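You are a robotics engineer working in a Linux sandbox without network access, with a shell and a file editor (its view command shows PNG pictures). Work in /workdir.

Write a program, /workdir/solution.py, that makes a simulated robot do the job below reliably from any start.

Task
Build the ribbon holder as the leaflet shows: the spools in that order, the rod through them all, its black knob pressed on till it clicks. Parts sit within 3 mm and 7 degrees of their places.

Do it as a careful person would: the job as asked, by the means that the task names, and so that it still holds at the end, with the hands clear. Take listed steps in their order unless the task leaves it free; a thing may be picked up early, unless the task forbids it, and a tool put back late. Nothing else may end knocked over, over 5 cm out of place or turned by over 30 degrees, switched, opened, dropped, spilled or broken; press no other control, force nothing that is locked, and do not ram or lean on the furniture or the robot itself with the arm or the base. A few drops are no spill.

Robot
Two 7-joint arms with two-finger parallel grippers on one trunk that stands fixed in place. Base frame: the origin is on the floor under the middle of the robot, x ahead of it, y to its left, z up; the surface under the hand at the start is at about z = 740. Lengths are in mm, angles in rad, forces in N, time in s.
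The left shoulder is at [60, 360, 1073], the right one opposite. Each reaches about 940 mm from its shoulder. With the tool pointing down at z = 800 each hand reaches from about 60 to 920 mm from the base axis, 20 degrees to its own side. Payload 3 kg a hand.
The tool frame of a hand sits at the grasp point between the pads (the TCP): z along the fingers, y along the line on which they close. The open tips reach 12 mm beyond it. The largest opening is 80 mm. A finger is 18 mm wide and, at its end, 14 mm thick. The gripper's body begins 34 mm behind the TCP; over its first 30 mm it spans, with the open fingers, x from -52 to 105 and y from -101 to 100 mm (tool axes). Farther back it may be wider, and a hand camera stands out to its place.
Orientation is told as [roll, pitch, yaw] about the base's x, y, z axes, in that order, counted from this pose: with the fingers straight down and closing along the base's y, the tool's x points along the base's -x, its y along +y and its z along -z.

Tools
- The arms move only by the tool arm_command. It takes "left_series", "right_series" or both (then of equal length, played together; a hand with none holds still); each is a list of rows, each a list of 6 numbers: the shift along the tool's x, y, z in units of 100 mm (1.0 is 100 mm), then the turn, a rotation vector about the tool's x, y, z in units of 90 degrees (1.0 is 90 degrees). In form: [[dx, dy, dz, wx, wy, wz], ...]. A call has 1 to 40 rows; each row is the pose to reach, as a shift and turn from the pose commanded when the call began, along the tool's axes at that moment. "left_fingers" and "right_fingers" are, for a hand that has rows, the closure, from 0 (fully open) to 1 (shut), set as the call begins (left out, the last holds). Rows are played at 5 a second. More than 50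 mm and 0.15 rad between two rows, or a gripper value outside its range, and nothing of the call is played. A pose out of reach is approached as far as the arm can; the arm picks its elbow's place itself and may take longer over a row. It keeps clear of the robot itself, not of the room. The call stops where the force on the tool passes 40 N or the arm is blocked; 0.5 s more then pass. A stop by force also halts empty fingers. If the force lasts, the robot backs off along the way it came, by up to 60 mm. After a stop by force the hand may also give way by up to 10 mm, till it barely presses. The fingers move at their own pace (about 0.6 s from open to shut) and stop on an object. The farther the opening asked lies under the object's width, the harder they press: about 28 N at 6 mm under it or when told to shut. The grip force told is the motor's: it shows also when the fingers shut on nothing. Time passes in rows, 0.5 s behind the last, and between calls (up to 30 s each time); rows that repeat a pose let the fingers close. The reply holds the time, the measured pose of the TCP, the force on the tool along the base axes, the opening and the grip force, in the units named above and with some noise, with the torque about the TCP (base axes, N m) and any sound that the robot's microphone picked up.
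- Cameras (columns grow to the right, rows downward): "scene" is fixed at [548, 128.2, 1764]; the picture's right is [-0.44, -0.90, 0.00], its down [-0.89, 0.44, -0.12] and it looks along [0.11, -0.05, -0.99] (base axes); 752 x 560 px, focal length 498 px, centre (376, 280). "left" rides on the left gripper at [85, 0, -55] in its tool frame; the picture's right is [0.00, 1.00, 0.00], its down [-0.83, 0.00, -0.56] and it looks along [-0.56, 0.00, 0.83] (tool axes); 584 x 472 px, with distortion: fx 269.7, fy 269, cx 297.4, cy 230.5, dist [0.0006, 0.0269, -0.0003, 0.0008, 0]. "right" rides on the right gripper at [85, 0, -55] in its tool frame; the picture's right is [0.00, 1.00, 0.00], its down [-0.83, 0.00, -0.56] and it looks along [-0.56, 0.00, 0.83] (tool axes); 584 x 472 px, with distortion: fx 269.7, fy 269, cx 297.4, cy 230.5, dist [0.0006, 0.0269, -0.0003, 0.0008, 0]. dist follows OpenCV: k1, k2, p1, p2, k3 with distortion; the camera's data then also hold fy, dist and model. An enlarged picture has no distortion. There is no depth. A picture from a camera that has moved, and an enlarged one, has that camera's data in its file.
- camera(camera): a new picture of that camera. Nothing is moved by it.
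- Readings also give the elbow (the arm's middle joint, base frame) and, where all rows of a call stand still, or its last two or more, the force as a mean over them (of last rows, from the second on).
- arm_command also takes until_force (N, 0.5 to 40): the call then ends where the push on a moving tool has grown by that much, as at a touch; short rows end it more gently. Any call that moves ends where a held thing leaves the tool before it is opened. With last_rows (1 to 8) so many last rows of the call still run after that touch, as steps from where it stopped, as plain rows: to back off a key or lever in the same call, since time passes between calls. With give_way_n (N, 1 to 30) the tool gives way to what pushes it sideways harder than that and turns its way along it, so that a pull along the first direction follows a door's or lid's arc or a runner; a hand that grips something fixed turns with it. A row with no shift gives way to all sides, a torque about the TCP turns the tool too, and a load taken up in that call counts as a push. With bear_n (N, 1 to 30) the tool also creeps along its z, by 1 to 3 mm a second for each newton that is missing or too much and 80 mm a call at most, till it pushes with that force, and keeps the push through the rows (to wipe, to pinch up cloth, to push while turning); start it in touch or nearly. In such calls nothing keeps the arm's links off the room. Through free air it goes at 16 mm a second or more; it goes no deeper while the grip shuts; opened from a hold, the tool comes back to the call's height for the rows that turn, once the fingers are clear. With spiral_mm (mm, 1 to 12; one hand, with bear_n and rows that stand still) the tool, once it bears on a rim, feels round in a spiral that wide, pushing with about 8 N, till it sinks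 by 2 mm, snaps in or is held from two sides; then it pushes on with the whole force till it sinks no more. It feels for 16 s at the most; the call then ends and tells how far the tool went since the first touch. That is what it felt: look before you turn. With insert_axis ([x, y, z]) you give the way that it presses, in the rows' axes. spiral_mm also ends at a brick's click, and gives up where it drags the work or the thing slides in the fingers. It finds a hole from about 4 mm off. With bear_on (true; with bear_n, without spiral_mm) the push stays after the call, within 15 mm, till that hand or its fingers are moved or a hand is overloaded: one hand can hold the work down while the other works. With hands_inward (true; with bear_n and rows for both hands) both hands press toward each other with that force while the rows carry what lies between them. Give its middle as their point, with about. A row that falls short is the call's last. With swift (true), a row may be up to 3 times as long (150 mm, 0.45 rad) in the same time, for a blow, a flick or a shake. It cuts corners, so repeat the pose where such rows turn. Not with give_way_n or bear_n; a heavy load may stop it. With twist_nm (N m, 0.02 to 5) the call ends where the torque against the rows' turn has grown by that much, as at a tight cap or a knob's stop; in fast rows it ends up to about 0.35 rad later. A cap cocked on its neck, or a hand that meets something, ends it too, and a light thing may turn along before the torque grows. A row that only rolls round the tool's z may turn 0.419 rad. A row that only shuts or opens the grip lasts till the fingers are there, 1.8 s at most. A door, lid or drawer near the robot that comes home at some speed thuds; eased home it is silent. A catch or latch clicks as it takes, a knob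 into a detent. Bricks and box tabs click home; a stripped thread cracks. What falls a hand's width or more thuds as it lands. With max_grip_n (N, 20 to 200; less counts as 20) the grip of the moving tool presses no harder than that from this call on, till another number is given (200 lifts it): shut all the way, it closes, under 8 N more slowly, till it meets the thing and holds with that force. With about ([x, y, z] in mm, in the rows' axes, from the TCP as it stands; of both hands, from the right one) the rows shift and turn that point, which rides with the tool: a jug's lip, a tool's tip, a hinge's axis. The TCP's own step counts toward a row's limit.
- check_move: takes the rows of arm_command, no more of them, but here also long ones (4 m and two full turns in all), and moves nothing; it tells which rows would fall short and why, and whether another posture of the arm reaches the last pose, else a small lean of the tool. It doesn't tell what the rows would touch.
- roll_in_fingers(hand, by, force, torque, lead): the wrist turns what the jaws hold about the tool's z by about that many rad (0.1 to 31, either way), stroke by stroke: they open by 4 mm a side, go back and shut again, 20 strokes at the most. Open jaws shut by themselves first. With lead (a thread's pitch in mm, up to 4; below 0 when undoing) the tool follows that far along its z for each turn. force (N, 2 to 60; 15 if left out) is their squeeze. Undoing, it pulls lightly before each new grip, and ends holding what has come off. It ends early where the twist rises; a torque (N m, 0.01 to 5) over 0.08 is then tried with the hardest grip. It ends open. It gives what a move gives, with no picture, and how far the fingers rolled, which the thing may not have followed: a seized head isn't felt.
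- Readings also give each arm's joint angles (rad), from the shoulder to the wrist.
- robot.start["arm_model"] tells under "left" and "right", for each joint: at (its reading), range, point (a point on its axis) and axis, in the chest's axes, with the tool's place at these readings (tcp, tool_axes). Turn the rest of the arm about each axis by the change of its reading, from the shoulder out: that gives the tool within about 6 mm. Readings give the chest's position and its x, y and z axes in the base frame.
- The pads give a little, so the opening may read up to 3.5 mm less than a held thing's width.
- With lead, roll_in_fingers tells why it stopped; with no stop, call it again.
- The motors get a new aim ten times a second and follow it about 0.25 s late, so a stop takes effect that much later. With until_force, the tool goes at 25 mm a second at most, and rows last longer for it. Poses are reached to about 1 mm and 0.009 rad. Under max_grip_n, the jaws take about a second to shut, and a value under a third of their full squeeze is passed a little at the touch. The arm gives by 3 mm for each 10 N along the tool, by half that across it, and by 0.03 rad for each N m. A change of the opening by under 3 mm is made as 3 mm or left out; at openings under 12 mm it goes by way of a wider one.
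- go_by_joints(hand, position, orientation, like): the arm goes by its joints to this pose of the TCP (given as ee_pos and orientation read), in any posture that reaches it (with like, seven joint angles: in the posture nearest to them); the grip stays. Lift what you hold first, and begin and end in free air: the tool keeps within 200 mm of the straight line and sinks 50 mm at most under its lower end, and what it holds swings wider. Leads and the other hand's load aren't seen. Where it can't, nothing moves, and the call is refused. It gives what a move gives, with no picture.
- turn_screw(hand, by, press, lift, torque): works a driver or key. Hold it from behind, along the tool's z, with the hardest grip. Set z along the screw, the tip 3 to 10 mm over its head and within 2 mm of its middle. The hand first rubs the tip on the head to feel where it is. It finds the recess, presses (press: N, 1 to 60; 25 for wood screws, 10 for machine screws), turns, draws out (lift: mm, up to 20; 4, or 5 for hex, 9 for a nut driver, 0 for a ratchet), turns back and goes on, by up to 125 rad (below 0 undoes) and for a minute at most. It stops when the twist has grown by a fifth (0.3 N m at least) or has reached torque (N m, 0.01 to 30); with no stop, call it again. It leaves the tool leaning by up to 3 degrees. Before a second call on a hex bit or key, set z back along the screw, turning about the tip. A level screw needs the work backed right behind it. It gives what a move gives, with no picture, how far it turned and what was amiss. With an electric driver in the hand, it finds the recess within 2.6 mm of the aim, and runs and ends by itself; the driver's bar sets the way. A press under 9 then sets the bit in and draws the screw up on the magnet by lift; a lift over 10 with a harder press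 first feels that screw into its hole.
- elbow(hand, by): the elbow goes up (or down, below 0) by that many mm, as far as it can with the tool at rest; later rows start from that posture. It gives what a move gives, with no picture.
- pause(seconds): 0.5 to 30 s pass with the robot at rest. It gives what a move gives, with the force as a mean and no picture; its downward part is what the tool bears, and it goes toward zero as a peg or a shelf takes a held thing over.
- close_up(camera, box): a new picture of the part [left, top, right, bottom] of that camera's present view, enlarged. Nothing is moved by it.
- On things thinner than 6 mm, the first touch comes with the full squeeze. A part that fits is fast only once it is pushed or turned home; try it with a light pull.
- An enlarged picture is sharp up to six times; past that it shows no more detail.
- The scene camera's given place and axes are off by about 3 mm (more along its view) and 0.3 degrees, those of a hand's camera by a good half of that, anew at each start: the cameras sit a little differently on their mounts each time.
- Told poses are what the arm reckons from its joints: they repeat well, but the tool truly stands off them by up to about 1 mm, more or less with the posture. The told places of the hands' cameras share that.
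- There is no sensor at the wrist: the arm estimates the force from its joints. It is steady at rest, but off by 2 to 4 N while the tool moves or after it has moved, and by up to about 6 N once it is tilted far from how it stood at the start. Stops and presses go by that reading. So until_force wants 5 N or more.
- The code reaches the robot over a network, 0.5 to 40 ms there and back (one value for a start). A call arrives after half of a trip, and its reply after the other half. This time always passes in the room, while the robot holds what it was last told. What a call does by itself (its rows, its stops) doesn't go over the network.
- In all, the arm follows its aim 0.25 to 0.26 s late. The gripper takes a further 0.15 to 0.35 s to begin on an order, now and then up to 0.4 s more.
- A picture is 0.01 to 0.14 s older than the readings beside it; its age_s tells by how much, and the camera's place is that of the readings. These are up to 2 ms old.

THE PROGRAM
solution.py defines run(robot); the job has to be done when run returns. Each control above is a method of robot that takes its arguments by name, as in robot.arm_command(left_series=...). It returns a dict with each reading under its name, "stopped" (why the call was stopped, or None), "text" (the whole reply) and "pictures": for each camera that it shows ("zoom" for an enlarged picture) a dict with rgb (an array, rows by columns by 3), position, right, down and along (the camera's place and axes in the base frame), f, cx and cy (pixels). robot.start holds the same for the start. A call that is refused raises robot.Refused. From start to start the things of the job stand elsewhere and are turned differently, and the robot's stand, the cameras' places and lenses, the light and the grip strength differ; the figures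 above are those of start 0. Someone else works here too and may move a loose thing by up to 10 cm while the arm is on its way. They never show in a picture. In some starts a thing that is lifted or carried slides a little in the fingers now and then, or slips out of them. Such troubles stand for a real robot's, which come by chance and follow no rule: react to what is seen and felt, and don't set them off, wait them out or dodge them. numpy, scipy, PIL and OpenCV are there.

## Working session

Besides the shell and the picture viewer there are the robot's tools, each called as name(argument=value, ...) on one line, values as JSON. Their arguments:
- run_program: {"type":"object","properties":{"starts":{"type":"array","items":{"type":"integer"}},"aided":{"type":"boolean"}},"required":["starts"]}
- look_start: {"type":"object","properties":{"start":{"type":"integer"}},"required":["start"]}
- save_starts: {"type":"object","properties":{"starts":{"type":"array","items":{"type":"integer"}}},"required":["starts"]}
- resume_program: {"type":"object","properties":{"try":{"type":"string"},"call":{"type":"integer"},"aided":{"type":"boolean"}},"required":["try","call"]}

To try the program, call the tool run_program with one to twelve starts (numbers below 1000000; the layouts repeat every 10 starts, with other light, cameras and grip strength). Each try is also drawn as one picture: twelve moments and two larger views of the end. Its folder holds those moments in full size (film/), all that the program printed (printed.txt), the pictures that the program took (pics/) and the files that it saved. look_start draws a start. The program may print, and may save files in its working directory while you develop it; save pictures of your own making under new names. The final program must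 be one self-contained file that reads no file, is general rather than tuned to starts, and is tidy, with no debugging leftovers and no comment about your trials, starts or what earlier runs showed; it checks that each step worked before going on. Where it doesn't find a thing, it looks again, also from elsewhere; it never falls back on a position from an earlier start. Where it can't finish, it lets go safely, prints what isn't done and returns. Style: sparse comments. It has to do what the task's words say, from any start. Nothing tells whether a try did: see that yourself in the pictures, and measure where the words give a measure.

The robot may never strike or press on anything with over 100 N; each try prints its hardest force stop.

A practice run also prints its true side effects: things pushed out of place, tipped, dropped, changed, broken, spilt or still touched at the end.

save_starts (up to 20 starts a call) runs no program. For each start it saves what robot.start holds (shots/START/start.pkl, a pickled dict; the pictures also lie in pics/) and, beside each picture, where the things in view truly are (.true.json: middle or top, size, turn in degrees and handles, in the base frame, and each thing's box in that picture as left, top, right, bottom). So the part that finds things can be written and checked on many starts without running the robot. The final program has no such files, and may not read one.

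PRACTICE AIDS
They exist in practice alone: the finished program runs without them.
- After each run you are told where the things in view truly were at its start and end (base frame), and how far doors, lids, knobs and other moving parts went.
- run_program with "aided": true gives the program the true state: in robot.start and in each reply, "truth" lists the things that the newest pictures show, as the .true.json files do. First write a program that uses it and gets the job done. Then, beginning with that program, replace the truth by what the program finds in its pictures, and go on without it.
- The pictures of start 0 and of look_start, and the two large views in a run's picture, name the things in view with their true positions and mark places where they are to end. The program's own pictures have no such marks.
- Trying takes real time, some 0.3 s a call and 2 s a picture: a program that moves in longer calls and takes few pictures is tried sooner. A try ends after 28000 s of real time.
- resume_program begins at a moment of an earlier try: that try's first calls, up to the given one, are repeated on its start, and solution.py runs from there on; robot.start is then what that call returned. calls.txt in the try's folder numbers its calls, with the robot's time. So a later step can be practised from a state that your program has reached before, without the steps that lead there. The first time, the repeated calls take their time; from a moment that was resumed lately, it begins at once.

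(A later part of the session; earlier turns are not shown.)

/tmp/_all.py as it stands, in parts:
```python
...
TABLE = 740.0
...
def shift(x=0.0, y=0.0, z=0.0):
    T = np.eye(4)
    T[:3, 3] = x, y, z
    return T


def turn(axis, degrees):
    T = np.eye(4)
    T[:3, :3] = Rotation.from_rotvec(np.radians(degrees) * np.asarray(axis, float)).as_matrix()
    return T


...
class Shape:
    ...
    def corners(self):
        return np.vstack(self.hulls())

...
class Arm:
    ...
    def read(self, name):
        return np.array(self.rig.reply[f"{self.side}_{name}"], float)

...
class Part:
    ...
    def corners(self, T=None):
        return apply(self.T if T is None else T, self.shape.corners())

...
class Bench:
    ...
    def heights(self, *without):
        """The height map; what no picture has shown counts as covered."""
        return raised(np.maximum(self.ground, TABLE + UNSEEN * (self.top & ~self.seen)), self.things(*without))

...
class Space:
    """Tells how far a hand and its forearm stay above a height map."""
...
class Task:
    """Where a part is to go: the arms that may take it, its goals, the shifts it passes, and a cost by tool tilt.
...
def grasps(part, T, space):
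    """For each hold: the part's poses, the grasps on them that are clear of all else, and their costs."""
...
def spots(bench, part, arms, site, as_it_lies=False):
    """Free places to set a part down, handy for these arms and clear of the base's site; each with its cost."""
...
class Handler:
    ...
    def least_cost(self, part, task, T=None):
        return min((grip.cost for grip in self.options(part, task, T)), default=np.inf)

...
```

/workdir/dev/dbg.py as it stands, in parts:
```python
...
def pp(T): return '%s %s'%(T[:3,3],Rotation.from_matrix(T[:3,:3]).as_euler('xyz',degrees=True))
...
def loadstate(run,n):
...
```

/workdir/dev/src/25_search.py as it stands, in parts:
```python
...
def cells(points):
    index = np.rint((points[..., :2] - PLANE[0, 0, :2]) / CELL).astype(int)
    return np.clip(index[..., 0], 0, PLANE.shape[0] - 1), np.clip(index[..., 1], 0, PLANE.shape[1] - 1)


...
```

View /tmp/a.png

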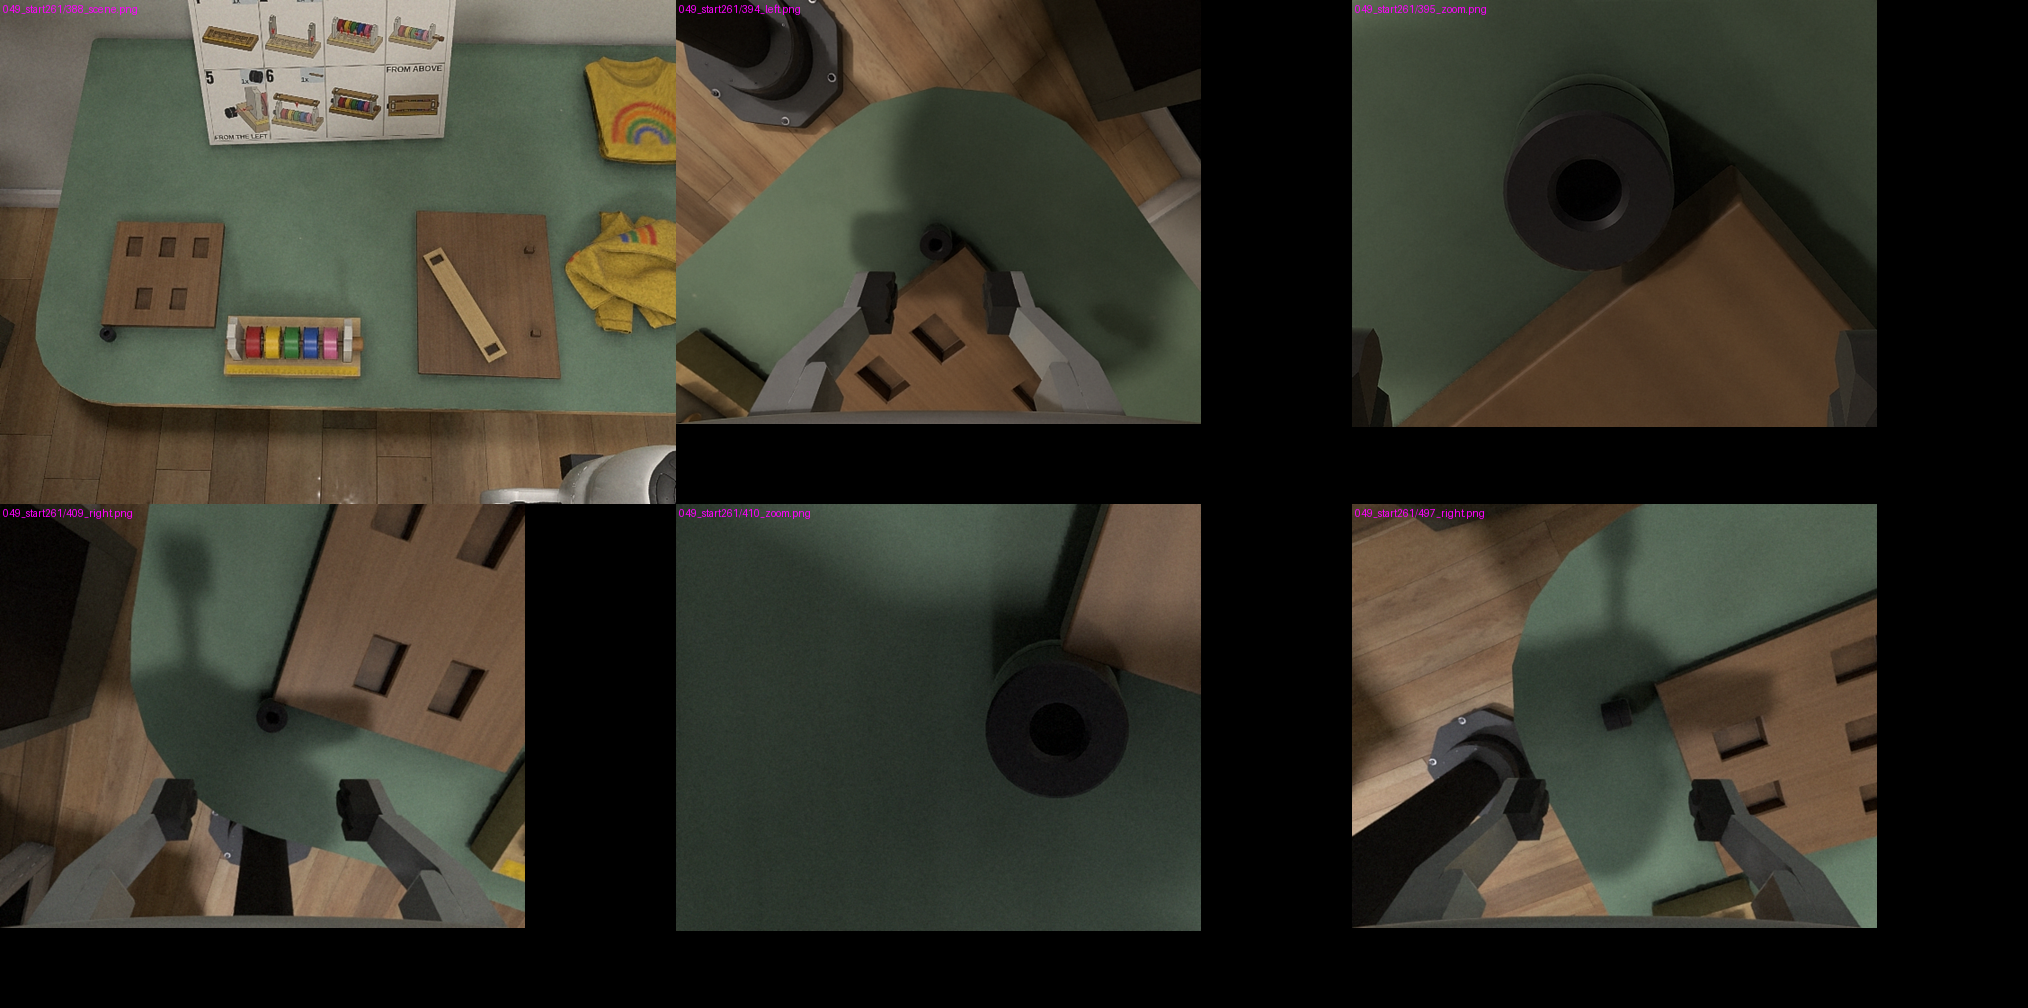

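```bash
cd /workdir; ls runs/049_start261/*.pkl | tr '\n' ' '; cat dev/src/35_bench.py
```

```text
runs/049_start261/st021.pkl runs/049_start261/st053.pkl runs/049_start261/st119.pkl runs/049_start261/st158.pkl runs/049_start261/st182.pkl runs/049_start261/st203.pkl runs/049_start261/st224.pkl runs/049_start261/st246.pkl runs/049_start261/st268.pkl runs/049_start261/st306.pkl runs/049_start261/st351.pkl runs/049_start261/st485.pkl runs/049_start261/st511.pkl 

# ---------------------------------------------------------------- what lies where

CRADLES = Shape().solid((-8, -8, 19), (1, 8, 30)).solid((-8, -8, 163), (1, 8, 174))
RULER = Shape().solid((-104, -48, 10), (104, -30, 11))
POCKETS = {TABLE + 15: 11.0, TABLE + 22: 14.0}  # the depth of the spools' pockets in the reel board and the base
UNSEEN = 40.0


class Part:
    def __init__(self, name, kind, place=None):
        self.name, self.kind, self.shape = name, kind, SHAPES[kind]
        self.place = place
        self.T, self.built = None, False
        self.inspected, self.dropped_at, self.misses = None, None, []

    def corners(self, T=None):
        return apply(self.T if T is None else T, self.shape.corners())

    def surroundings(self, margin):
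        corners = self.shape.corners()
        return apply(self.T, corners + margin * np.sign(corners))

    def middle(self, T=None):
        return apply(self.T if T is None else T, self.shape.middle())

    def relief(self):
        """A height map with this part alone on it."""
        return raised(np.zeros(PLANE.shape[:2], np.float32), [(self.shape, self.T)])

    def last_place(self):
        return next((T[:3, 3] for T in (self.T, self.dropped_at) if T is not None), None)

    def surprise(self, T):
        """How much better a picture has to show the part at T than where it last was."""
        place = self.last_place()
        return 0.0 if place is None else np.clip((norm((T[:3, 3] - place)[:2]) - 200) / 1500, 0, 0.2)


class Bench:
    """The parts, the boards and all else on the table."""

    def __init__(self, rig):
        self.rig = rig
        self.base = Part("base", "base")
        self.panels = [Part(f"{which} panel", "panel") for which in ("first", "second")]
        self.spools = [Part(f"{colour} spool", colour, shift((k - 2) * PITCH, 0, AXIS) @ LYING)
                       for k, colour in enumerate(SPOOL_COLOURS)]
        self.rod = Part("rod", "rod", shift(98.5, 0, AXIS) @ LYING)
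        self.knob = Part("knob", "knob", shift(-100.5, 0, AXIS) @ LYING)
        self.rail = Part("top rail", "rail", shift(0, 0, 83))
        self.boards = [Part(kind, kind) for kind in ("parts board", "reel board")]
        self.parts = [self.base, *self.panels, *self.spools, self.rod, self.knob, self.rail]
        self.top = self.seen = self.clutter = self.ground = self.cradles = None

    def held(self):
        return [arm.load.part for arm in self.rig.arms if arm.load]

    def loose(self):
        return [p for p in self.parts[1:] if not p.built and p not in self.held()]

    def mounted(self):
        return [p for p in self.parts[1:] if p.built]

    def things(self, *without):
        return [(p.shape, p.T) for p in self.parts if p.T is not None and p not in [*self.held(), *without]]

    def heights(self, *without):
        """The height map; what no picture has shown counts as covered."""
        return raised(np.maximum(self.ground, TABLE + UNSEEN * (self.top & ~self.seen)), self.things(*without))

    def on_top_of(self, part):
        top = cv2.erode(part.relief(), disc(2))
        return [p for p in self.loose() if p.T is not None and p.middle()[2] > part.middle()[2] + 4
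                and np.sum(top[cells(underside(p.shape, p.T))] > 0) > 5]

    def set_base(self, T):
        self.base.T = T
        for part in self.mounted():
            part.T = T @ part.place

    def map_table(self, view):
        self.top, self.seen, self.clutter = read_table(view)
        self.ground = self.clutter

    def widen(self, view):
        """Adds the bare table that a hand's camera shows near by."""
        bare = morph(bare_cells(view, seen_cells(view) & (norm(PLANE - view.eye) < 450)), cv2.MORPH_OPEN, 12)
        self.top = table_round(self.top | bare)
        self.seen = self.seen | morph(bare, cv2.MORPH_CLOSE, 20)

    def map_boards(self):
        self.ground = raised(self.clutter, [(board.shape, board.T) for board in self.boards if board.T is not None])
        if self.cradles is not None:
            self.ground = raised(self.ground, [(CRADLES, self.boards[0].T @ self.cradles)])

    def map_cradles(self):
        board = self.boards[0]
        if board.T is not None and self.rod.T is not None:
            flat = aligned(self.rod.T, Z, self.rod.T[:3, 2] * (X + Y))
            self.cradles = inv(board.T) @ aligned(flat, X, Z)
            self.map_boards()

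    def rest(self, part, T):
        """T at the height and slant that the things under the part give it."""
        heights = raised(self.ground, self.things(part))
        corners = part.corners(T)
        level = np.median(heights[cells((corners + part.middle(T)) / 2)])
        if part.kind in ("panel", "rail") or part is self.rod and abs(level - TABLE - 8) > 3:
            return rested(part.shape, T, ndimage.grey_erosion(heights, 2))
        if part is self.base or part in self.boards:
            level = TABLE
        elif part is self.rod:
            level = TABLE + 13
        elif part in self.spools and abs(T[2, 2]) < 0.5 and abs(level - TABLE - 15) < 3:
            level -= 9
        return shift(z=level - corners[:, 2].min()) @ T

    def measure(self, part, view, prior, reach=8.0):
        """Fits a part that lies loose; gives its pose and how well the picture bears that out."""
        others = [] if part in self.boards else self.things(part)
        if part is self.base:
            others = self.things(part, *self.mounted()) + [(p.shape, prior @ p.place) for p in self.mounted()]

        def fitted(T, depth, slant, span):
            T, share = fit(alone(part.shape), T, view, (8, 8, depth, slant, slant, 12), others, span)
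            return T, share * min(1.0, filled(view, part.shape, T, others) / 0.6)

        T = self.rest(part, prior)
        slant = 3.0 if view.near and np.abs(T[2, :3]).max() < 0.9995 else 0.2
        T, share = fitted(self.rest(part, fitted(T, 1, slant, reach)[0]), 1, slant, 4)
        best = T if view.near and part not in self.boards else self.rest(part, T), share
        if share < 0.8 and part not in self.boards + [self.knob]:
            for start in (T, prior):
                T, share = fitted(start, 12 if view.near else 2, 15, reach)
                if part.corners(T)[:, 2].min() > TABLE - 4:
                    best = max(best, (T, share - 0.1), key=lambda b: b[1])
        return best

    def leaning(self, part, view, prior):
        """Like `measure`, for a spool or a panel that has fallen against something."""
        middle, others, found = part.middle(prior), self.things(part), []
        spread = (8, 8, 12 if view.near else 2, 15, 15, 15)
        for degrees, way in ((d, a + d) for d in (30, 60) for a in range(0, 360, 60)):
            T = shift(*middle) @ turn(turn(Z, way)[:3, 0], degrees) @ shift(*-middle) @ prior
            rise = self.ground[cells(middle)] - part.corners(T)[:, 2].min()
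            T = shift(*rise * (middle - view.eye) / (middle - view.eye)[2]) @ T
            for reach in (11, 4):
                T, share = fit(alone(part.shape), T, view, spread, others, reach)
            share *= min(1.0, filled(view, part.shape, T, others) / 0.6) * (part.corners(T)[:, 2].min() > TABLE - 6)
            found.append((T, share - 0.1))
        return max(found, key=lambda f: f[1])

    def examine(self, part, view):
        """Like `measure`, but weighs the poses that a part is easily taken for."""
        if part is self.knob:
            return self.examine_knob(view)
        found = [self.measure(part, view, part.T, 11)]
        if part is self.rod:
            poses = [part.T @ shift(z=d) for d in range(-30, 31, 10)] + [part.T @ shift(z=193) @ turn(X, 180)]
            found = [self.measure(part, view, T) for T in poses]
        elif part in self.spools + self.panels and found[0][1] < 0.8:
            found.append(self.leaning(part, view, part.T))
        return max(found, key=lambda f: f[1])

    def examine_knob(self, view):
        """Tries each attitude on each surface near by, and takes the one whose edges are sharpest."""
        knob, others, found = self.knob, self.things(self.knob), []
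        middle = dark_spot(view, knob.T[:3, 3], others)
        heights, ray = raised(self.ground, others), middle - view.eye
        levels, counts = np.unique(heights[cells(middle + lattice((-14, -14, 0), (14, 14, 0), 7))].round(),
                                   return_counts=True)
        lying = [(turn(Z, yaw) @ LYING, 0) for yaw in range(0, 360, 30)]
        levels = [(level, 0) for level in levels[np.argsort(-counts)[:2]]]
        for level, sunk in levels + [(level, POCKETS[level]) for level, _ in levels if level in POCKETS]:
            # the glossy side may mirror the table, so that the dark spot is the top alone
            for T, lift in lying + [(turn(X, flip), lift) for flip in (0, 180) for lift in (0, 5, 10)]:
                z = level - sunk - knob.corners(T)[:, 2].min()
                T = pose(view.eye + ray * (z + lift - view.eye[2]) / ray[2] - lift * Z, T)
                for reach in (3 if lift else 8, 2):
                    T, share = fit(alone(knob.shape), T, view, (8, 8, 0.02, 0.02, 0.02, 15), others, reach)
                corners = knob.corners(T)
                under = heights[cells((corners + T[:3, 3]) / 2)].max()
                crown = 0.85 * corners[corners[:, 2] > corners[:, 2].max() - 3] + 0.15 * T[:3, 3]
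                black = view.sample(crown[None], view.chance("black", "white")).mean()
                score = crispness(view, knob.shape, T, others) + 0.3 * share + black
                score -= 0.15 * (abs(under - level) > 3) + 0.03 * (sunk > 0)
                if T[2, 2] < -0.9:
                    score += 0.2 if shows_hole(view, T) else -0.2
                found.append((score + 0.05 * (T[2, 2] > 0.9), T, share * min(1.0, black / 0.6)))
        return max(found, key=lambda f: f[0])[1:]

    def refine(self, view, part):
        """Measures the boards and the loose parts near one that is to be taken."""
        for other in self.boards + self.loose():
            if other is not part and other.T is not None:
                if norm(apply(other.T, footprint(other)) - part.middle()).min() < 70:
                    T, share = self.measure(other, view, other.T, 5.5)
                    if share > 0.75 and gap(T, other.T)[0] < 9 and gap(T, other.T)[1] < 4:
                        other.T = T
                        self.map_boards()

    def find(self, part, view, arm=None, least=0.5, apart=True):
        """Searches a whole picture for a part, and looks closely at what may be it.

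        With `apart`, it is not sought on top of things of its own colour.
        """
        allowed = self.top & seen_cells(view) & ~morph(self.clutter > TABLE, cv2.MORPH_DILATE, 4)
        alike = [p for p in self.boards + self.parts if p is not part and p.T is not None
                 and (p.shape.colours[0] == part.shape.colours[0] or (part is self.rod and p is self.rail))]
        for other in alike if apart else []:
            allowed &= silhouette(other.shape, other.T, view.eye) == 0
        if part.kind == "yellow" and self.base.T is not None:
            allowed &= silhouette(RULER, self.base.T, view.eye) == 0
        heights = self.clutter if part in self.boards + [self.base] else raised(self.ground, self.things(part))
        inside = morph(self.top, cv2.MORPH_ERODE, 20) & (reach_of(self.rig.arms) < 1050)
        rough = [T for _, T in guesses(view, part.kind, heights, allowed) if inside[cells(part.middle(T))]]
        best, near = (least, None), 0.6 * np.ptp(part.shape.corners(), axis=0).max()
        for _ in range(3):
            if not rough or best[0] > 0.75:
                break
            here = [T for T in rough if norm(part.middle(T) - part.middle(rough[0])) < near]
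            rough = [T for T in rough if not any(T is U for U in here)]
            close = self.close_up(arm, np.vstack([part.corners(T) for T in here]))
            found = [self.measure(part, close, T) for T in here]
            if part in self.spools + self.panels and max(share for _, share in found) < 0.75:
                found.append(self.leaning(part, close, here[0]))
            for k, (T, share) in enumerate(found):
                if part is self.base:
                    T = ruler_in_front(close, T)
                if not any(p.kind == part.kind and same_outline(p, T) for p in alike):
                    best = max(best, (share - 0.02 * k - part.surprise(T), T), key=lambda b: b[0])
        if best[1] is not None:
            part.T = best[1]
            self.seen |= morph(part.relief() > 0, cv2.MORPH_DILATE, 40)
        return best[1] is not None

    def close_up(self, arm, points):
        return self.rig.view(arm, np.vstack([points - 10, points + 10]))


def same_outline(part, T):
    """Whether a part at T would cover the same patch of the table as it does now."""
    return norm(part.corners(T)[:, None, :2] - part.corners()[:, :2]).min(1).max() < 6


def reach_of(arms):
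    """For each cell: how far it is from the nearest of these arms' shoulders."""
    return np.min([norm(PLANE[..., :2] - arm.shoulder[:2]) for arm in arms], 0)


def footprint(part):
    """Points on the box round a part, in its own frame."""
    corners = part.shape.corners()
    return lattice(corners.min(0), corners.max(0), 16)


def filled(view, shape, T, others):
    """The share of a part's own colour just inside its outline."""
    P, N, outer = shape.contour(apply(inv(T), view.eye))
    P = apply(T, (P - 2.5 * N)[outer])
    P = P[view.sees(P, others)]
    if len(P) < 8:
        return 0.0
    F = view.colour(view.sample(P[None], view.smooth(1.0)))[0]
    return float(np.mean(np.min([misfit(F, name) for name in shape.colours], 0) < 6))


def dark_spot(view, point, others):
    """The middle of the knob-sized black patch near a point."""
    span = np.arange(-30, 31.0)
    P = point + np.stack(np.meshgrid(span, span, [0]), -1)[:, :, 0] @ aligned(shift(), Z, view.eye - point)[:3, :3].T
    dark = view.sample(P, view.chance("black")) * view.sees(P.reshape(-1, 3), others).reshape(P.shape[:2])
    score = ndimage.gaussian_filter(dark, 7, mode="constant") - norm(P - point) / 300
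    return P[np.unravel_index(score.argmax(), score.shape)]


def shows_hole(view, T):
    hole, face = (view.sample(apply(T, Shape().ring(0, radius, -10).points)[None]).mean() for radius in (2, 8))
    return hole < 0.6 * face


def ruler_in_front(view, T):
    strip = np.linspace((-90, -39, 11), (90, -39, 11), 40)[None]
    return max((T, T @ turn(Z, 180)), key=lambda U: view.sample(apply(U, strip), view.chance("yellow")).mean())
```

```bash
cd /workdir; cat > /tmp/t1.py <<'E'
exec(open('dev/dbg.py').read())
B,b,rig=loadstate('49_261',351)
k=b.knob
print(pp(b.boards[1].T), b.boards[1].shape.corners().max(0))
k.T=shift(644,179.3,750)@turn(X,180)
for x in (644,649.5,650.7):
  for y in (179.3,186.5,190):
    k.T=shift(x,y,750)@turn(X,180)
    sp=Space(b.heights(k))
    gs=list(grasps(k,k.T,sp))
    print(x,y,[(len(c),round(c.min(),1)) for h,s,f,c in gs])
k.T=shift(644,179.3,750)@turn(X,180)
H=b.heights(k)
i,j=cells(k.T[:3,3])
print((H[i-10:i+11,j-10:j+11]-TABLE).astype(int))
B.site=B.site
for as_it in (False,True):
    pl=sorted(spots(b,k,rig.arms,B.site,as_it),key=lambda s:s[0])
    print(len(pl))
    for c,T in pl[:8]:
        print(c,pp(T),B.least_cost(k,Task(rig.arms,[T])))
E
python3 /tmp/t1.py; grep -n "RESTS" -A12 dev/src/25_search.py | head -40
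```

```text
[751.46 103.02 747.74] [-0.04  0.11 -0.1 ] [90.  90.   7.5]
644 179.3 [(263, np.float64(0.7)), (223, np.float64(0.7)), (173, np.float64(0.7))]
644 186.5 [(341, np.float64(0.7)), (295, np.float64(0.7)), (247, np.float64(0.7))]
644 190 [(398, np.float64(0.7)), (357, np.float64(0.7)), (298, np.float64(0.7))]
649.5 179.3 [(121, np.float64(0.7)), (88, np.float64(0.7)), (56, np.float64(0.7))]
649.5 186.5 [(180, np.float64(0.7)), (137, np.float64(0.7)), (86, np.float64(0.7))]
649.5 190 [(263, np.float64(0.7)), (231, np.float64(0.7)), (188, np.float64(0.7))]
650.7 179.3 [(87, np.float64(0.8)), (63, np.float64(0.8)), (34, np.float64(0.8))]
650.7 186.5 [(149, np.float64(0.8)), (117, np.float64(0.8)), (62, np.float64(0.8))]
650.7 190 [(247, np.float64(0.7)), (215, np.float64(0.7)), (159, np.float64(0.7))]
[[ 0  0  0  0  0  0  0  0  0  0  0  0  0  0  0  0  0  0  0  0  0]
 [ 0  0  0  0  0  0  0  0  0  0  0  0  0  0  0  0  0  0  0  0  0]
 [ 0  0  0  0  0  0  0  0  0  0  0  0  0  0  0  0  0  0  0  0  0]
 [ 0  0  0  0  0  0  0  0  0  0  0  0  0  0  0  0  0  0  0  0  0]
 [ 0  0  0  0  0  0  0  0  0  0  0  0  0  0  0  0  0  0  0  0  0]
 [ 0  0  0  0  0  0  0  0  0  0  0  0  0  0  0  0  0  0  0  0  0]
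 [ 0  0  0  0  0  0  0  0  0  0  0  0  0  0  0  0  0  0  0  0  0]
 [ 0  0  0  0  0  0  0  0  0  0  0  0  0  0  0  0  0  0  0  0  0]
 [ 0  0  0  0  0  0  0  0  0  0  0  0  0  0  0  0  0  0  0  0  0]
 [ 0  0  0  0  0  0  0  0  0  0  0  0  0  0  0  0  0  0  0  0  0]
 [ 0  0  0  0  0  0  0  0  0  0  0  0  0  0  0  0  0  0  0  0  0]
 [ 0  0  0  0  0  0  0  0  0  0  0  0  0  0  0  0  0  0  0  0  0]
 [ 0  0  0  0  0  0  0  0  0  0  0  0  0  0  0  0  0  0  0  0  0]
 [ 0  0  0  0  0  0  0  0  0  0  0  0  0  0  0  0  0  0  0  0  0]
 [ 0  0  0  0  0  0  0  0  0  0  0  0  0  0  0  0  0  0  0  0  0]
 [ 0  0  0  0  0  0  0  0  0  0  0  0  0  0  0  0  0  0  0  0  0]
 [ 0  0  0  0  0  0  0  0  0  0  0  0  0  0  0  0  0  0  0  0  0]
 [ 0  0  0  0  0  0  0  0  0  0  0  0  0  0  0  0  0  0  0  0  0]
 [ 0  0  0  0  0  0  0  0  0  0  0  0  0  0  0  0  0  0  0  0  0]
 [15 15 15 15 15 15 15 15 15 15 15 15 15 15 15 15 15  0  0  0  0]
 [15 15 15 15 15 15 15 15 15 15 15 15 15 15 15 15 15  0  0  0  0]]
91
2.5025570293067734 [ 746. -236.  750.] [0. 0. 0.] inf
2.7614019131006815 [ 750. -180.  750.] [0. 0. 0.] inf
3.0319441867003487 [ 750. -124.  750.] [0. 0. 0.] inf
3.4014048268359134 [750. -68. 750.] [0. 0. 0.] inf
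3.8153366734565015 [ 796. -212.  750.] [0. 0. 0.] inf
3.937037504040635 [ 702. -270.  750.] [0. 0. 0.] inf
4.0797416181882005 [ 798. -152.  750.] [0. 0. 0.] inf
6.502557029306773 [ 746. -236.  751.] [  0. -90.   0.] inf
7
2.5025570293067734 [ 746. -236.  750.] [0. 0. 0.] inf
2.7614019131006815 [ 750. -180.  750.] [0. 0. 0.] inf
3.0319441867003487 [ 750. -124.  750.] [0. 0. 0.] inf
3.4014048268359134 [750. -68. 750.] [0. 0. 0.] inf
3.8153366734565015 [ 796. -212.  750.] [0. 0. 0.] inf
3.937037504040635 [ 702. -270.  750.] [0. 0. 0.] inf
4.0797416181882005 [ 798. -152.  750.] [0. 0. 0.] inf
10:RESTS = {"base": [(shift(), range(0, 180, 4))],
11-         "parts board": [(shift(), range(0, 180, 4))],
12-         "reel board": [(shift(), range(0, 90, 5))],
13-         "panel": [(shift(), range(0, 360, 10)), (turn(X, 90), range(0, 360, 10)), (LYING, range(0, 180, 15))],
14-         "rail": [(shift(), range(0, 180, 4)), (turn(X, 90), range(0, 180, 3))],
15-         "rod": [(LYING, range(0, 360, 2))],
16-         "knob": [(shift(), [0]), (LYING, range(0, 360, 30))],
17-         **{colour: [(LYING, range(0, 180, 12)), (shift(), [0])] for colour in SPOOL_COLOURS}}
18-
19-
20-def cells(points):
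21-    index = np.rint((points[..., :2] - PLANE[0, 0, :2]) / CELL).astype(int)
22-    return np.clip(index[..., 0], 0, PLANE.shape[0] - 1), np.clip(index[..., 1], 0, PLANE.shape[1] - 1)
--
84:                       for rest, _ in RESTS[kind])
85-    blobs = ndimage.label(cv2.dilate((evidence > 0.5).astype(np.uint8), disc(4)))[0]
86-    padded = np.pad(evidence, 2 * half)
87-    found = []
88-    for k, area in enumerate(ndimage.find_objects(blobs)):
89-        if evidence[area][blobs[area] == k + 1].sum() < least:
90-            continue
91-        centre = PLANE[area].mean((0, 1))
92-        crop = padded[area[0].start + half:area[0].stop + 3 * half, area[1].start + half:area[1].stop + 3 * half]
93:        for rest, headings in RESTS[kind]:
94-            for yaw in headings:
95-                T = shift(*centre) @ turn(Z, yaw) @ rest @ shift(*-middle)
96-                T[2, 3] += min(np.median(heights[area]), TABLE + 22) - apply(T, shape.corners())[:, 2].min()
97-                mask = silhouette(shape, T, view.eye, centre - half * CELL * (X + Y), (2 * half + 1,) * 2)
98-                rim = cv2.dilate(mask, disc(6)) - mask
99-                pattern = (mask / max(mask.sum(), 1) - 1.2 * rim / max(rim.sum(), 1)).astype(np.float32)
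100-                score = cv2.matchTemplate(crop, pattern, cv2.TM_CCORR)
101-                at = np.unravel_index(score.argmax(), score.shape)
102-                found.append((score.max(), shift(*PLANE[area][at] - centre) @ T))
103-    best = []
104-    for score, T in sorted(found, key=lambda f: -f[0]):
105-        if score > 0.2 and len(best) < 6 and not any(gap(T, U)[0] < 15 and gap(T, U)[1] < 25 for _, U in best):<sys>:0: UserWarning: Gimbal lock detected. Setting third angle to zero since it is not possible to uniquely determine all angles.
```

```bash
cd /workdir; cat dev/src/60_job.py
```

```text
# ---------------------------------------------------------------- the job

TRIES = 12  # for each step


class Builder(Handler):
    """The leaflet's steps."""

    def __init__(self, rig, bench):
        super().__init__(rig, bench)
        self.gathered, self.knob_fast = [], False

    def prepare(self):
        rig, bench = self.rig, self.bench
        rig.scene_white = white_of(rig.lenses["scene"]["rgb"])
        for arm in rig.arms:
            arm.white = white_of(rig.lenses[arm.side]["rgb"])
            mount, share = true_mount(rig.lenses[arm.side], arm.white, arm.opening)
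            arm.mount = mount if share > 0.5 else MOUNT
            arm.move(arm.home, pace=45)
        view = rig.view()
        rig.scene_white = view.white = white_of(view.rgb)
        bench.map_table(view)
        if not bench.find(bench.base, view):
            self.search(bench.base)
        from_above = bench.base.T
        arm = self.nearer(from_above[:3, 3])
        self.look(arm, bench.base, self.peer(arm, from_above[:3, 3]))
        error = (bench.base.T - from_above)[:3, 3] * (X + Y)
        if norm(error) < 15:
            rig.scene_T = view.T = shift(*error) @ view.T
        self.park(arm)
        bench.map_table(view)
        for group in (bench.boards, [bench.rail, *bench.panels, *bench.spools, bench.rod, bench.knob]):
            # what shows clearly comes first, as it may hide some of the rest
            for part in [part for part in group if not bench.find(part, view, least=0.75)]:
                if not bench.find(part, view):
                    attempt(self.search, part)
            bench.map_boards()
        bench.map_cradles()

    def clear_site(self):
        bench = self.bench
        for part in bench.loose():
            if part.T is not None and clearance(self.site[None], bench.base, part)[0] < 10:
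                task = self.task(part, self.site) if part in bench.panels + [bench.knob] else None
                with suppress(NoGrip):
                    self.shove_aside(part, task)

    def lay_base(self):
        bench = self.bench
        self.site = best_site(bench)
        if gap(self.site, bench.base.T)[0] > 1e-3:
            for _ in range(6):
                self.clear_site()
            self.set_down(self.fetch(bench.base, Task(self.rig.arms, [self.site])))
        if gap(self.site, bench.base.T)[0] > 8:
            raise Trouble("the base did not come to lie at its place")
        bench.base.built = True

    def reach(self, part):
        return 0 if part.T is None else reach_of(self.rig.arms)[cells(part.T[:3, 3])]

    def gather(self):
        """Brings far parts nearer while the arms can still reach over the holder."""
        self.clear_lane()
        before = {}
        for part, _ in self.steps()[1:]:
            task = self.task(part, self.bench.base.T)
            task.goals = [T for T in task.goals if all(gap(T, U)[0] > 1 for U in before.values())]
            task.before = dict(before)
            if before and self.reach(part) > 740 and self.gathered.count(part) < 2:
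                self.gathered.append(part)
                self.make_ready(part, task)
            grips = self.options(part, task) if len(task.goals) > 1 and part.T is not None else []
            before[part] = grips[0].goal if grips else task.goals[0]

    def task(self, part, base):
        bench, rig, along = self.bench, self.rig, base[:3, 0]
        if part in bench.panels:
            taken = [p.place[0, 3] for p in bench.panels if p.built]
            return Task(rig.arms, [base @ shift(x, 0, 45) @ LYING for x in (-SLOT, SLOT) if x not in taken],
                        tilts=(-48, 42), strictness=0.2)
        goals = [base @ part.place]
        if part is bench.rod:
            return Task([rig.right], goals, [along * d for d in (205, 110, 17)], (-24, -20), 2)
        if part is bench.knob:
            return Task([rig.left], goals, [along * d for d in (-25, 0)], (40, 62), 0.25)
        if part is bench.rail:
            return Task(rig.arms, goals, tilts=(22, 32), strictness=0.15)
        return Task(rig.arms, goals, tilts=(0, 20))

    def see_base(self, view, held=(), panels=False, end_on=False):
        """Measures the holder by its base, or by base and panels together; false if too little of it shows.

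        Seen end on, it is measured only across its length. A large change has to show clearly.
        """
        bench, found = self.bench, []
        firm = [p for p in bench.panels if p.built and panels]
        pieces = alone(bench.base.shape) + [(p.shape, p.place) for p in firm]
        prior = shift(*bench.base.T[:2, 3], TABLE + 11) @ turn(Z, heading(bench.base.T[:3, 0]))
        spread = (1, 5, 1.5, 0.1, 0.1, 0.05) if end_on else (5, 5, 1.5, 0.1, 0.1, 3)
        nudges = [shift(), shift(y=9), shift(y=-9)]
        if not end_on:
            nudges += [turn(Z, 6), turn(Z, -6)] + [shift(x) for x in (-11, 11, -22, 22, -33, 33)]
        for k, T in enumerate(prior @ nudge for nudge in nudges):
            others = bench.things(bench.base, *bench.mounted()) + list(held)
            others += [(p.shape, T @ p.place) for p in bench.mounted() if p not in firm]
            if k == 0 and len(edges_of(view, pieces, T, 1.0, others)[0]) < 70:
                return False
            T, share = fit(pieces, T, view, spread, others, 5.5, prior[:3, :3])
            found.append((share + crispness(view, bench.base.shape, T, others) - 0.1 * (k > 0), T, share))
            if share > (0.82 if max(gap(T, prior)) < 6 else 0.93):
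                break
        _, T, share = max(found, key=lambda f: f[0])
        if share < (0.62 if max(gap(T, prior)) < 16 else 0.76):
            raise Trouble("the base is not where it was")
        bench.set_base(T)
        return True

    def sight(self, arm, points=None):
        """Measures the held part and the holder in one picture; false if the one hides the other."""
        bench, view, part = self.bench, self.rig.view(arm, points), arm.load.part
        self.see_grip(arm, view)
        held = [(part.shape, arm.T @ inv(arm.load.grasp))]
        return self.see_base(view, held, part not in bench.spools, part is bench.rod or view.eye[2] < TABLE + 56)

    def take(self, part):
        """Fetches a part for its place; gives the arm, and the tool's pose with the part that far from its place."""
        bench = self.bench
        arm = self.fetch(part, self.task(part, bench.base.T))
        place = inv(bench.base.T) @ arm.load.goal
        if part in bench.panels:
            part.place = shift(SLOT * np.sign(place[0, 3]), 0, 45) @ LYING
        return arm, lambda x=0.0, y=0.0, z=0.0: bench.base.T @ shift(x, y, z) @ place @ arm.load.grasp

    def lower(self, part, depth, clear):
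        """Lowers a part by `depth` into its seat; from `clear` above that it passes over all else."""
        if not self.bench.mounted():
            self.gather()
        arm, aim = self.take(part)
        self.go(arm, aim(z=clear), onward=[[aim()]])
        for _ in range(3):
            if not self.sight(arm):
                with suppress(OutOfReach):
                    arm.move(aim(y=45, z=clear))
                self.sight(arm)
            arm.move(aim(z=clear))
            if arm.touch(aim(z=depth + 8), -Z, 0, 10) < 3 and self.seat(arm, aim, depth):
                break
            arm.move(shift(z=aim(z=clear)[2, 3] - arm.T[2, 3]) @ arm.T, pace=10)
        else:
            raise Trouble(f"the {part.name} does not go into its seat")
        self.let_go(arm)
        arm.move(shift(z=60) @ arm.T)
        self.confirm(part, arm)

    def seat(self, arm, aim, depth):
        """Pushes the held part home from just above its seat; tells whether it went in."""
        snug = arm.load.part not in self.bench.spools
        if snug:
            self.sight(arm)
        arm.settle(aim(z=depth + 3))
        arm.feel(aim(z=-7 if snug else -5), 20 if snug else 13, 2.5)
        self.feel_grip(arm)
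        if arm.T[2, 3] - aim()[2, 3] > 1.5:
            arm.worm(-Z, 20 if snug else 10, 2)
        if snug:
            self.see_grip(arm, self.rig.view(arm))
        return arm.T[2, 3] - aim()[2, 3] < 2

    def seated(self, part, view):
        """Whether a picture shows a part in its place."""
        prior = self.bench.base.T @ part.place
        T, share = fit(alone(part.shape), prior, view, (3, 3, 3, 4, 4, 4), self.bench.things(part), 5.5)
        error, ray = (T - prior)[:3, 3], unit(prior[:3, 3] - view.eye)
        turned = gap(T, prior)[1] if part.shape.boxes else angle(T[:3, 2], prior[:3, 2])
        return norm(error - 0.6 * (error @ ray) * ray) < 2.8 and turned < 6 and share > 0.45

    def confirm(self, part, arm):
        """Checks a part that was just put in, from where the hand is and else from above."""
        part.T = self.bench.base.T @ part.place
        for look in (self.rig.view, lambda arm: self.peer(arm, part.middle())):
            view = look(arm)
            if attempt(self.see_base, view) and self.seated(part, view):
                part.built, part.T = True, self.bench.base.T @ part.place
                return
        raise Trouble(f"the {part.name} does not sit in its place")

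    def backstop(self, back=0.0, up=0.0):
        """The left tool's pose with a fingertip on each side of the hole that the rod comes out of."""
        return self.bench.base.T @ shift(-SLOT - 6.5 - back, 0, AXIS + 5 + up) @ tool(180, 45) @ shift(-9, 0, -12)

    def brace(self):
        """Measures the holder from above and backs it with the left hand, as a light push would slide it."""
        left = self.rig.left
        self.go(left, self.backstop(20, 70), 16, [[self.backstop(20), self.backstop()]])
        self.see_base(self.rig.view(left), panels=True)
        left.move(self.backstop(20, 70), self.backstop(12), pace=20)
        left.move(self.backstop(), pace=4)

    def clear_lane(self):
        """Moves aside what the hands would brush as they work along the holder's axis."""
        bench, base = self.bench, self.bench.base.T
        tools = np.array([base @ shift(x, 0, AXIS + 1) @ tool(180, -24) for x in range(115, 330, 12)]
                         + [self.backstop(back, -5) for back in (0, 12, 24)])
        for part in (bench.knob, bench.rail):
            if part.T is not None and Space(part.relief()).judge(tools, 0, 36)[0].any():
                self.shove_aside(part, self.task(part, base))

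    def thread_rod(self):
        bench = self.bench
        self.clear_lane()
        arm, aim = self.take(bench.rod)
        self.go(arm, aim(215, 0, 25), onward=[[aim(205), aim(15)]])
        for _ in range(3):
            self.brace()
            self.sight(arm)
            arm.move(aim(210), pace=15)
            for _ in range(2):
                self.sight(arm, apply(bench.base.T, [(SLOT, -50, -10), (SLOT, 50, 90)]))
                arm.settle(aim(200))
            if self.feed_rod(arm, aim):
                return self.push_rod_home()
            arm.move(aim(215), pace=15)
            self.rig.left.move(self.backstop(20), pace=10)
        raise Trouble("the rod does not go through")

    def feed_rod(self, arm, aim):
        """Pushes the rod in; where its tip catches, swings it a little about the first hole and pushes again."""
        hole, out = self.bench.base.T @ shift(SLOT, 0, AXIS), 192
        for up, aside in ((0, 0), (-1, 0), (-2, 0), (1, 0), (-0.5, 1), (-0.5, -1), (-3, 0), (2, 0)):
            swing = hole @ turn(Y, 1.2 * up) @ turn(Z, 1.2 * aside) @ inv(hole)
            arm.settle(swing @ aim(out + 8))
            arm.feel(swing @ aim(15, 0, 0.7), 7)
            self.feel_grip(arm)
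            out = (arm.T - aim())[:3, 3] @ hole[:3, 0]
            if not 17.5 < out < 170:
                break
            arm.move(swing @ aim(out + 8), pace=8)
            self.rig.left.settle(self.backstop())
        return out <= 17.5

    def push_rod_home(self):
        bench, (left, right) = self.bench, self.rig.arms
        self.let_go(right)
        right.move(self.behind_rod(32))
        right.grip(0)
        short = right.touch(self.behind_rod(0), -bench.base.T[:3, 0], 7, 7, 3)
        right.move(self.behind_rod(short + 15), shift(z=70) @ self.behind_rod(short + 15))
        left.move(self.backstop(22), self.backstop(22, 70), pace=15)
        bench.rod.T = bench.base.T @ shift(max(short, 0)) @ bench.rod.place
        if short > 2.5:
            raise Trouble("the rod does not go home")
        bench.rod.built = True
        self.see_base(self.rig.view(left), panels=True)

    def behind_rod(self, distance):
        """The right tool's pose with its shut fingertips that far behind the seated rod's head."""
        return self.bench.base.T @ shift(107.5 + distance, 0, AXIS) @ tool(180, -24) @ shift(9, 0, -12)

    def behind_knob(self, distance, up=0.0):
        """The left tool's pose with its shut fingertips that far behind the seated knob."""
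        return self.backstop(23 + distance, up - 5)

    def gauge_knob(self, arm, aim):
        """Sets the knob on the rod's tip from above, as the camera cannot tell how deep it sits in the fingers."""
        arm.move(aim(-4, 0, 28))
        lower = arm.touch(aim(-4, 0, 15), -Z, 8, 5, 1.5)
        self.feel_grip(arm)
        if not -6 < lower < 10:
            raise Trouble("the knob does not meet the rod's tip")
        ray = unit(arm.T[:3, 3] - (arm.T @ MOUNT)[:3, 3])
        arm.load.grasp = inv(shift(*-lower * ray / min(ray[2], -0.5)) @ arm.T @ inv(arm.load.grasp)) @ arm.T
        arm.move(aim(-4, 0, 20), aim(-20, 0, 20), aim(-20), pace=15)

    def check_room(self, aim):
        """Makes sure that the hand has room to press the knob home as it sits in the fingers."""
        bench = self.bench
        front = apply(inv(bench.base.T) @ aim(), finger_points(22, 22))[:, 0].max()
        holder = Space(raised(bench.ground, [(panel.shape, panel.T) for panel in bench.panels]))
        if tilt_of(aim()) > 72 or front > -SLOT - 4 or holder.above(aim(-2), BODY)[0] < 0:
            raise Trouble("the knob has moved in the fingers")

    def back_rod(self):
        self.go(self.rig.right, self.behind_rod(25), 0)
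        self.rig.right.feel(self.behind_rod(-2), 6, 3)

    def squeeze_knob(self, *forces):
        """Presses knob and rod together with both hands, harder and harder until it clicks."""
        for force in forces:
            if not self.rig.clicked:
                self.rig.squeeze(force)
        self.rig.squeeze(2)
        self.knob_fast = self.rig.clicked

    def press_knob(self):
        knob = self.bench.knob
        arm, aim = self.take(knob)
        self.go(arm, aim(-25, 0, 30), onward=[[aim(-22), aim()]])
        self.sight(arm)
        self.back_rod()
        self.sight(arm)
        self.check_room(aim)
        self.gauge_knob(arm, aim)
        self.check_room(aim)
        arm.settle(aim(-17))
        self.rig.clicked = False
        arm.feel(aim(6), 10, 2)
        along = self.bench.base.T[:3, 0]
        if (aim() - arm.T)[:3, 3] @ along > 5:
            arm.worm(along, 12)
        self.squeeze_knob(22, 25)
        if not self.knob_fast:
            raise Trouble("the knob did not click")
        self.leave_knob(arm)
        self.rig.right.move(self.behind_rod(15), shift(z=60) @ self.behind_rod(15))

    def leave_knob(self, arm):
        knob = self.bench.knob
        self.let_go(arm)
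        knob.built, knob.T = True, self.bench.base.T @ knob.place
        arm.move(shift(z=50) @ arm.T)

    def push_knob_home(self):
        """Presses a knob that sticks part way on the rod between the fingertips of both hands."""
        bench, (left, right) = self.bench, self.rig.arms
        self.go(left, self.behind_knob(30, 70), 60, [[self.behind_knob(30), self.behind_knob(0)]])
        self.see_base(self.rig.view(left), panels=True)
        self.back_rod()
        left.move(self.behind_knob(30, 70), self.behind_knob(22), opening=0, pace=15)
        self.rig.clicked = False
        left.touch(self.behind_knob(12), bench.base.T[:3, 0], 21, 8, 3)
        self.squeeze_knob(22, 30)
        proud = (right.T - self.behind_rod(0) - left.T + self.behind_knob(0))[:3, 3] @ bench.base.T[:3, 0]
        left.move(self.behind_knob(22), self.behind_knob(22, 60), pace=15)
        right.move(self.behind_rod(15), shift(z=60) @ self.behind_rod(15))
        if proud < -3.5 and not self.knob_fast:
            bench.knob.built, bench.knob.T, bench.knob.dropped_at = False, None, left.T
            raise Trouble("the knob has come off the rod")
        if proud > 0.8 and not self.knob_fast:
            raise Trouble("the knob did not click")
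        self.knob_fast = True

    def withdraw(self, arm):
        """Lifts the held part; a rod or a knob that is engaged is first drawn off along the holder."""
        bench, part, along = self.bench, arm.load.part, self.bench.base.T[:3, 0]
        x, y, z = (inv(bench.base.T) @ arm.T @ inv(arm.load.grasp))[:3, 3]
        if np.hypot(y, z - AXIS) < 12:
            if part is bench.rod and 90 < x < 305:
                arm.move(shift(*along * (305 - x)) @ arm.T, pace=10)
            if part is bench.knob and bench.rod.built and -122 < x < -90:
                if self.holder_follows(arm, -12 * along):
                    self.leave_knob(arm)
                    raise Trouble("the knob sticks part way on the rod")
                arm.move(shift(*-14 * along) @ arm.T, pace=10)
        super().withdraw(arm)

    def holder_follows(self, arm, tug):
        """Tugs, and tells from the spools' colours before and after whether they came along."""
        bench, before = self.bench, self.rig.view(arm)
        arm.move(shift(*tug) @ arm.T, pace=3)
        after = self.rig.view(arm)
        P = apply(bench.base.T, np.linspace((-70, 0, AXIS + 24), (70, 0, AXIS + 24), 70))
        panels = [(panel.shape, panel.T) for panel in bench.panels]
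        P = P[None, before.sees(P, panels) & after.sees(P, panels)]
        stayed, came = (np.abs(after.sample(P + way) - before.sample(P)).sum() for way in (0, tug))
        if came < stayed:
            bench.set_base(shift(*tug) @ bench.base.T)
        return came < stayed

    def audit(self):
        """With the arms aside: finds the boards, the holder and what lies loose anew."""
        bench = self.bench
        self.park(*self.rig.arms)
        whole = self.rig.view()
        for board in bench.boards:
            T, share = (None, 0) if board.T is None else bench.measure(board, whole, board.T)
            if share > 0.6:
                board.T = T
            else:
                bench.find(board, whole)
        bench.map_boards()
        if bench.base.T is None or not attempt(self.see_base, bench.close_up(None, bench.base.surroundings(40))):
            self.search(bench.base)
            bench.set_base(bench.base.T)
            attempt(self.see_base, bench.close_up(None, bench.base.surroundings(40)))
        if bench.base.built and not bench.mounted():
            bench.base.built = gap(self.site, bench.base.T)[0] < 15
        for part in sorted(bench.loose(), key=lambda p: p.T is not None):
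            if part.T is None or bench.measure(part, whole, part.T, 5.5)[1] < 0.6:
                attempt(self.search, part)
        close = bench.close_up(None, bench.base.surroundings(40))
        for part in bench.mounted() if not bench.rod.built else []:
            T = part.T
            gone = not self.seated(part, close) and bench.find(part, whole, least=0.7)
            if gone and norm((part.T - T)[:2, 3]) > 20:
                part.built = False
            else:
                part.T = T

    def free(self, arm):
        """Sets down what a hand holds, and lifts the hand clear."""
        if arm.load:
            arm.grip(0)
            if attempt(self.feel_grip, arm):
                arm.load.part.misses.append(arm.load.source @ arm.load.grasp)
                self.withdraw(arm)
                self.put_away(arm)
        if gap(arm.T, arm.home)[0] > 20 and arm.T[2, 3] < TABLE + 130:
            arm.move(shift(z=TABLE + 130 - arm.T[2, 3]) @ arm.T, pace=15)

    def clear_hands(self):
        for arm in self.rig.arms:
            if not any(attempt(self.free, arm) for _ in range(3)):
                attempt(self.dump, arm)
        for arm in [arm for arm in self.rig.arms if not attempt(self.park, arm)]:
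            attempt(self.park, arm)

    def steps(self):
        bench = self.bench
        panels = sorted(bench.panels, key=self.reach, reverse=True)
        return ([(bench.base, self.lay_base)]
                + [(panel, lambda p=panel: self.lower(p, 12, 40)) for panel in panels]
                + [(spool, lambda p=spool: self.lower(p, 9, 62)) for spool in bench.spools]
                + [(bench.rod, self.thread_rod), (bench.knob, self.press_knob),
                   (bench.rail, lambda: self.lower(bench.rail, 12, 35))])

    def next_step(self):
        """The first part that is not in place, and the step that puts it there."""
        if self.bench.knob.built and not self.knob_fast:
            return self.bench.knob, self.push_knob_home
        return next(((part, step) for part, step in self.steps() if not part.built), None)

    def assemble(self):
        """Does the steps in order; after a failure it frees the hands, looks at everything anew and goes on."""
        tries, most = TRIES, 0
        while tries > 0 and self.next_step():
            part, step = self.next_step()
            if not attempt(step):
                self.clear_hands()
                attempt(self.audit)
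                tries -= 1 if part.T is not None else TRIES / 3
            elif len(self.bench.mounted()) >= most:
                tries, most = TRIES, len(self.bench.mounted()) + 1

    def build(self):
        bench = self.bench
        if any(attempt(self.prepare) for _ in range(3)):
            self.assemble()
        self.clear_hands()
        undone = [p.name for p in bench.parts if not (self.knob_fast if p is bench.knob else p.built)]
        print("Not in place: " + ", ".join(undone) if undone else "The ribbon holder is built.")


def run(robot):
    rig = Rig(robot)
    Builder(rig, Bench(rig)).build()
```

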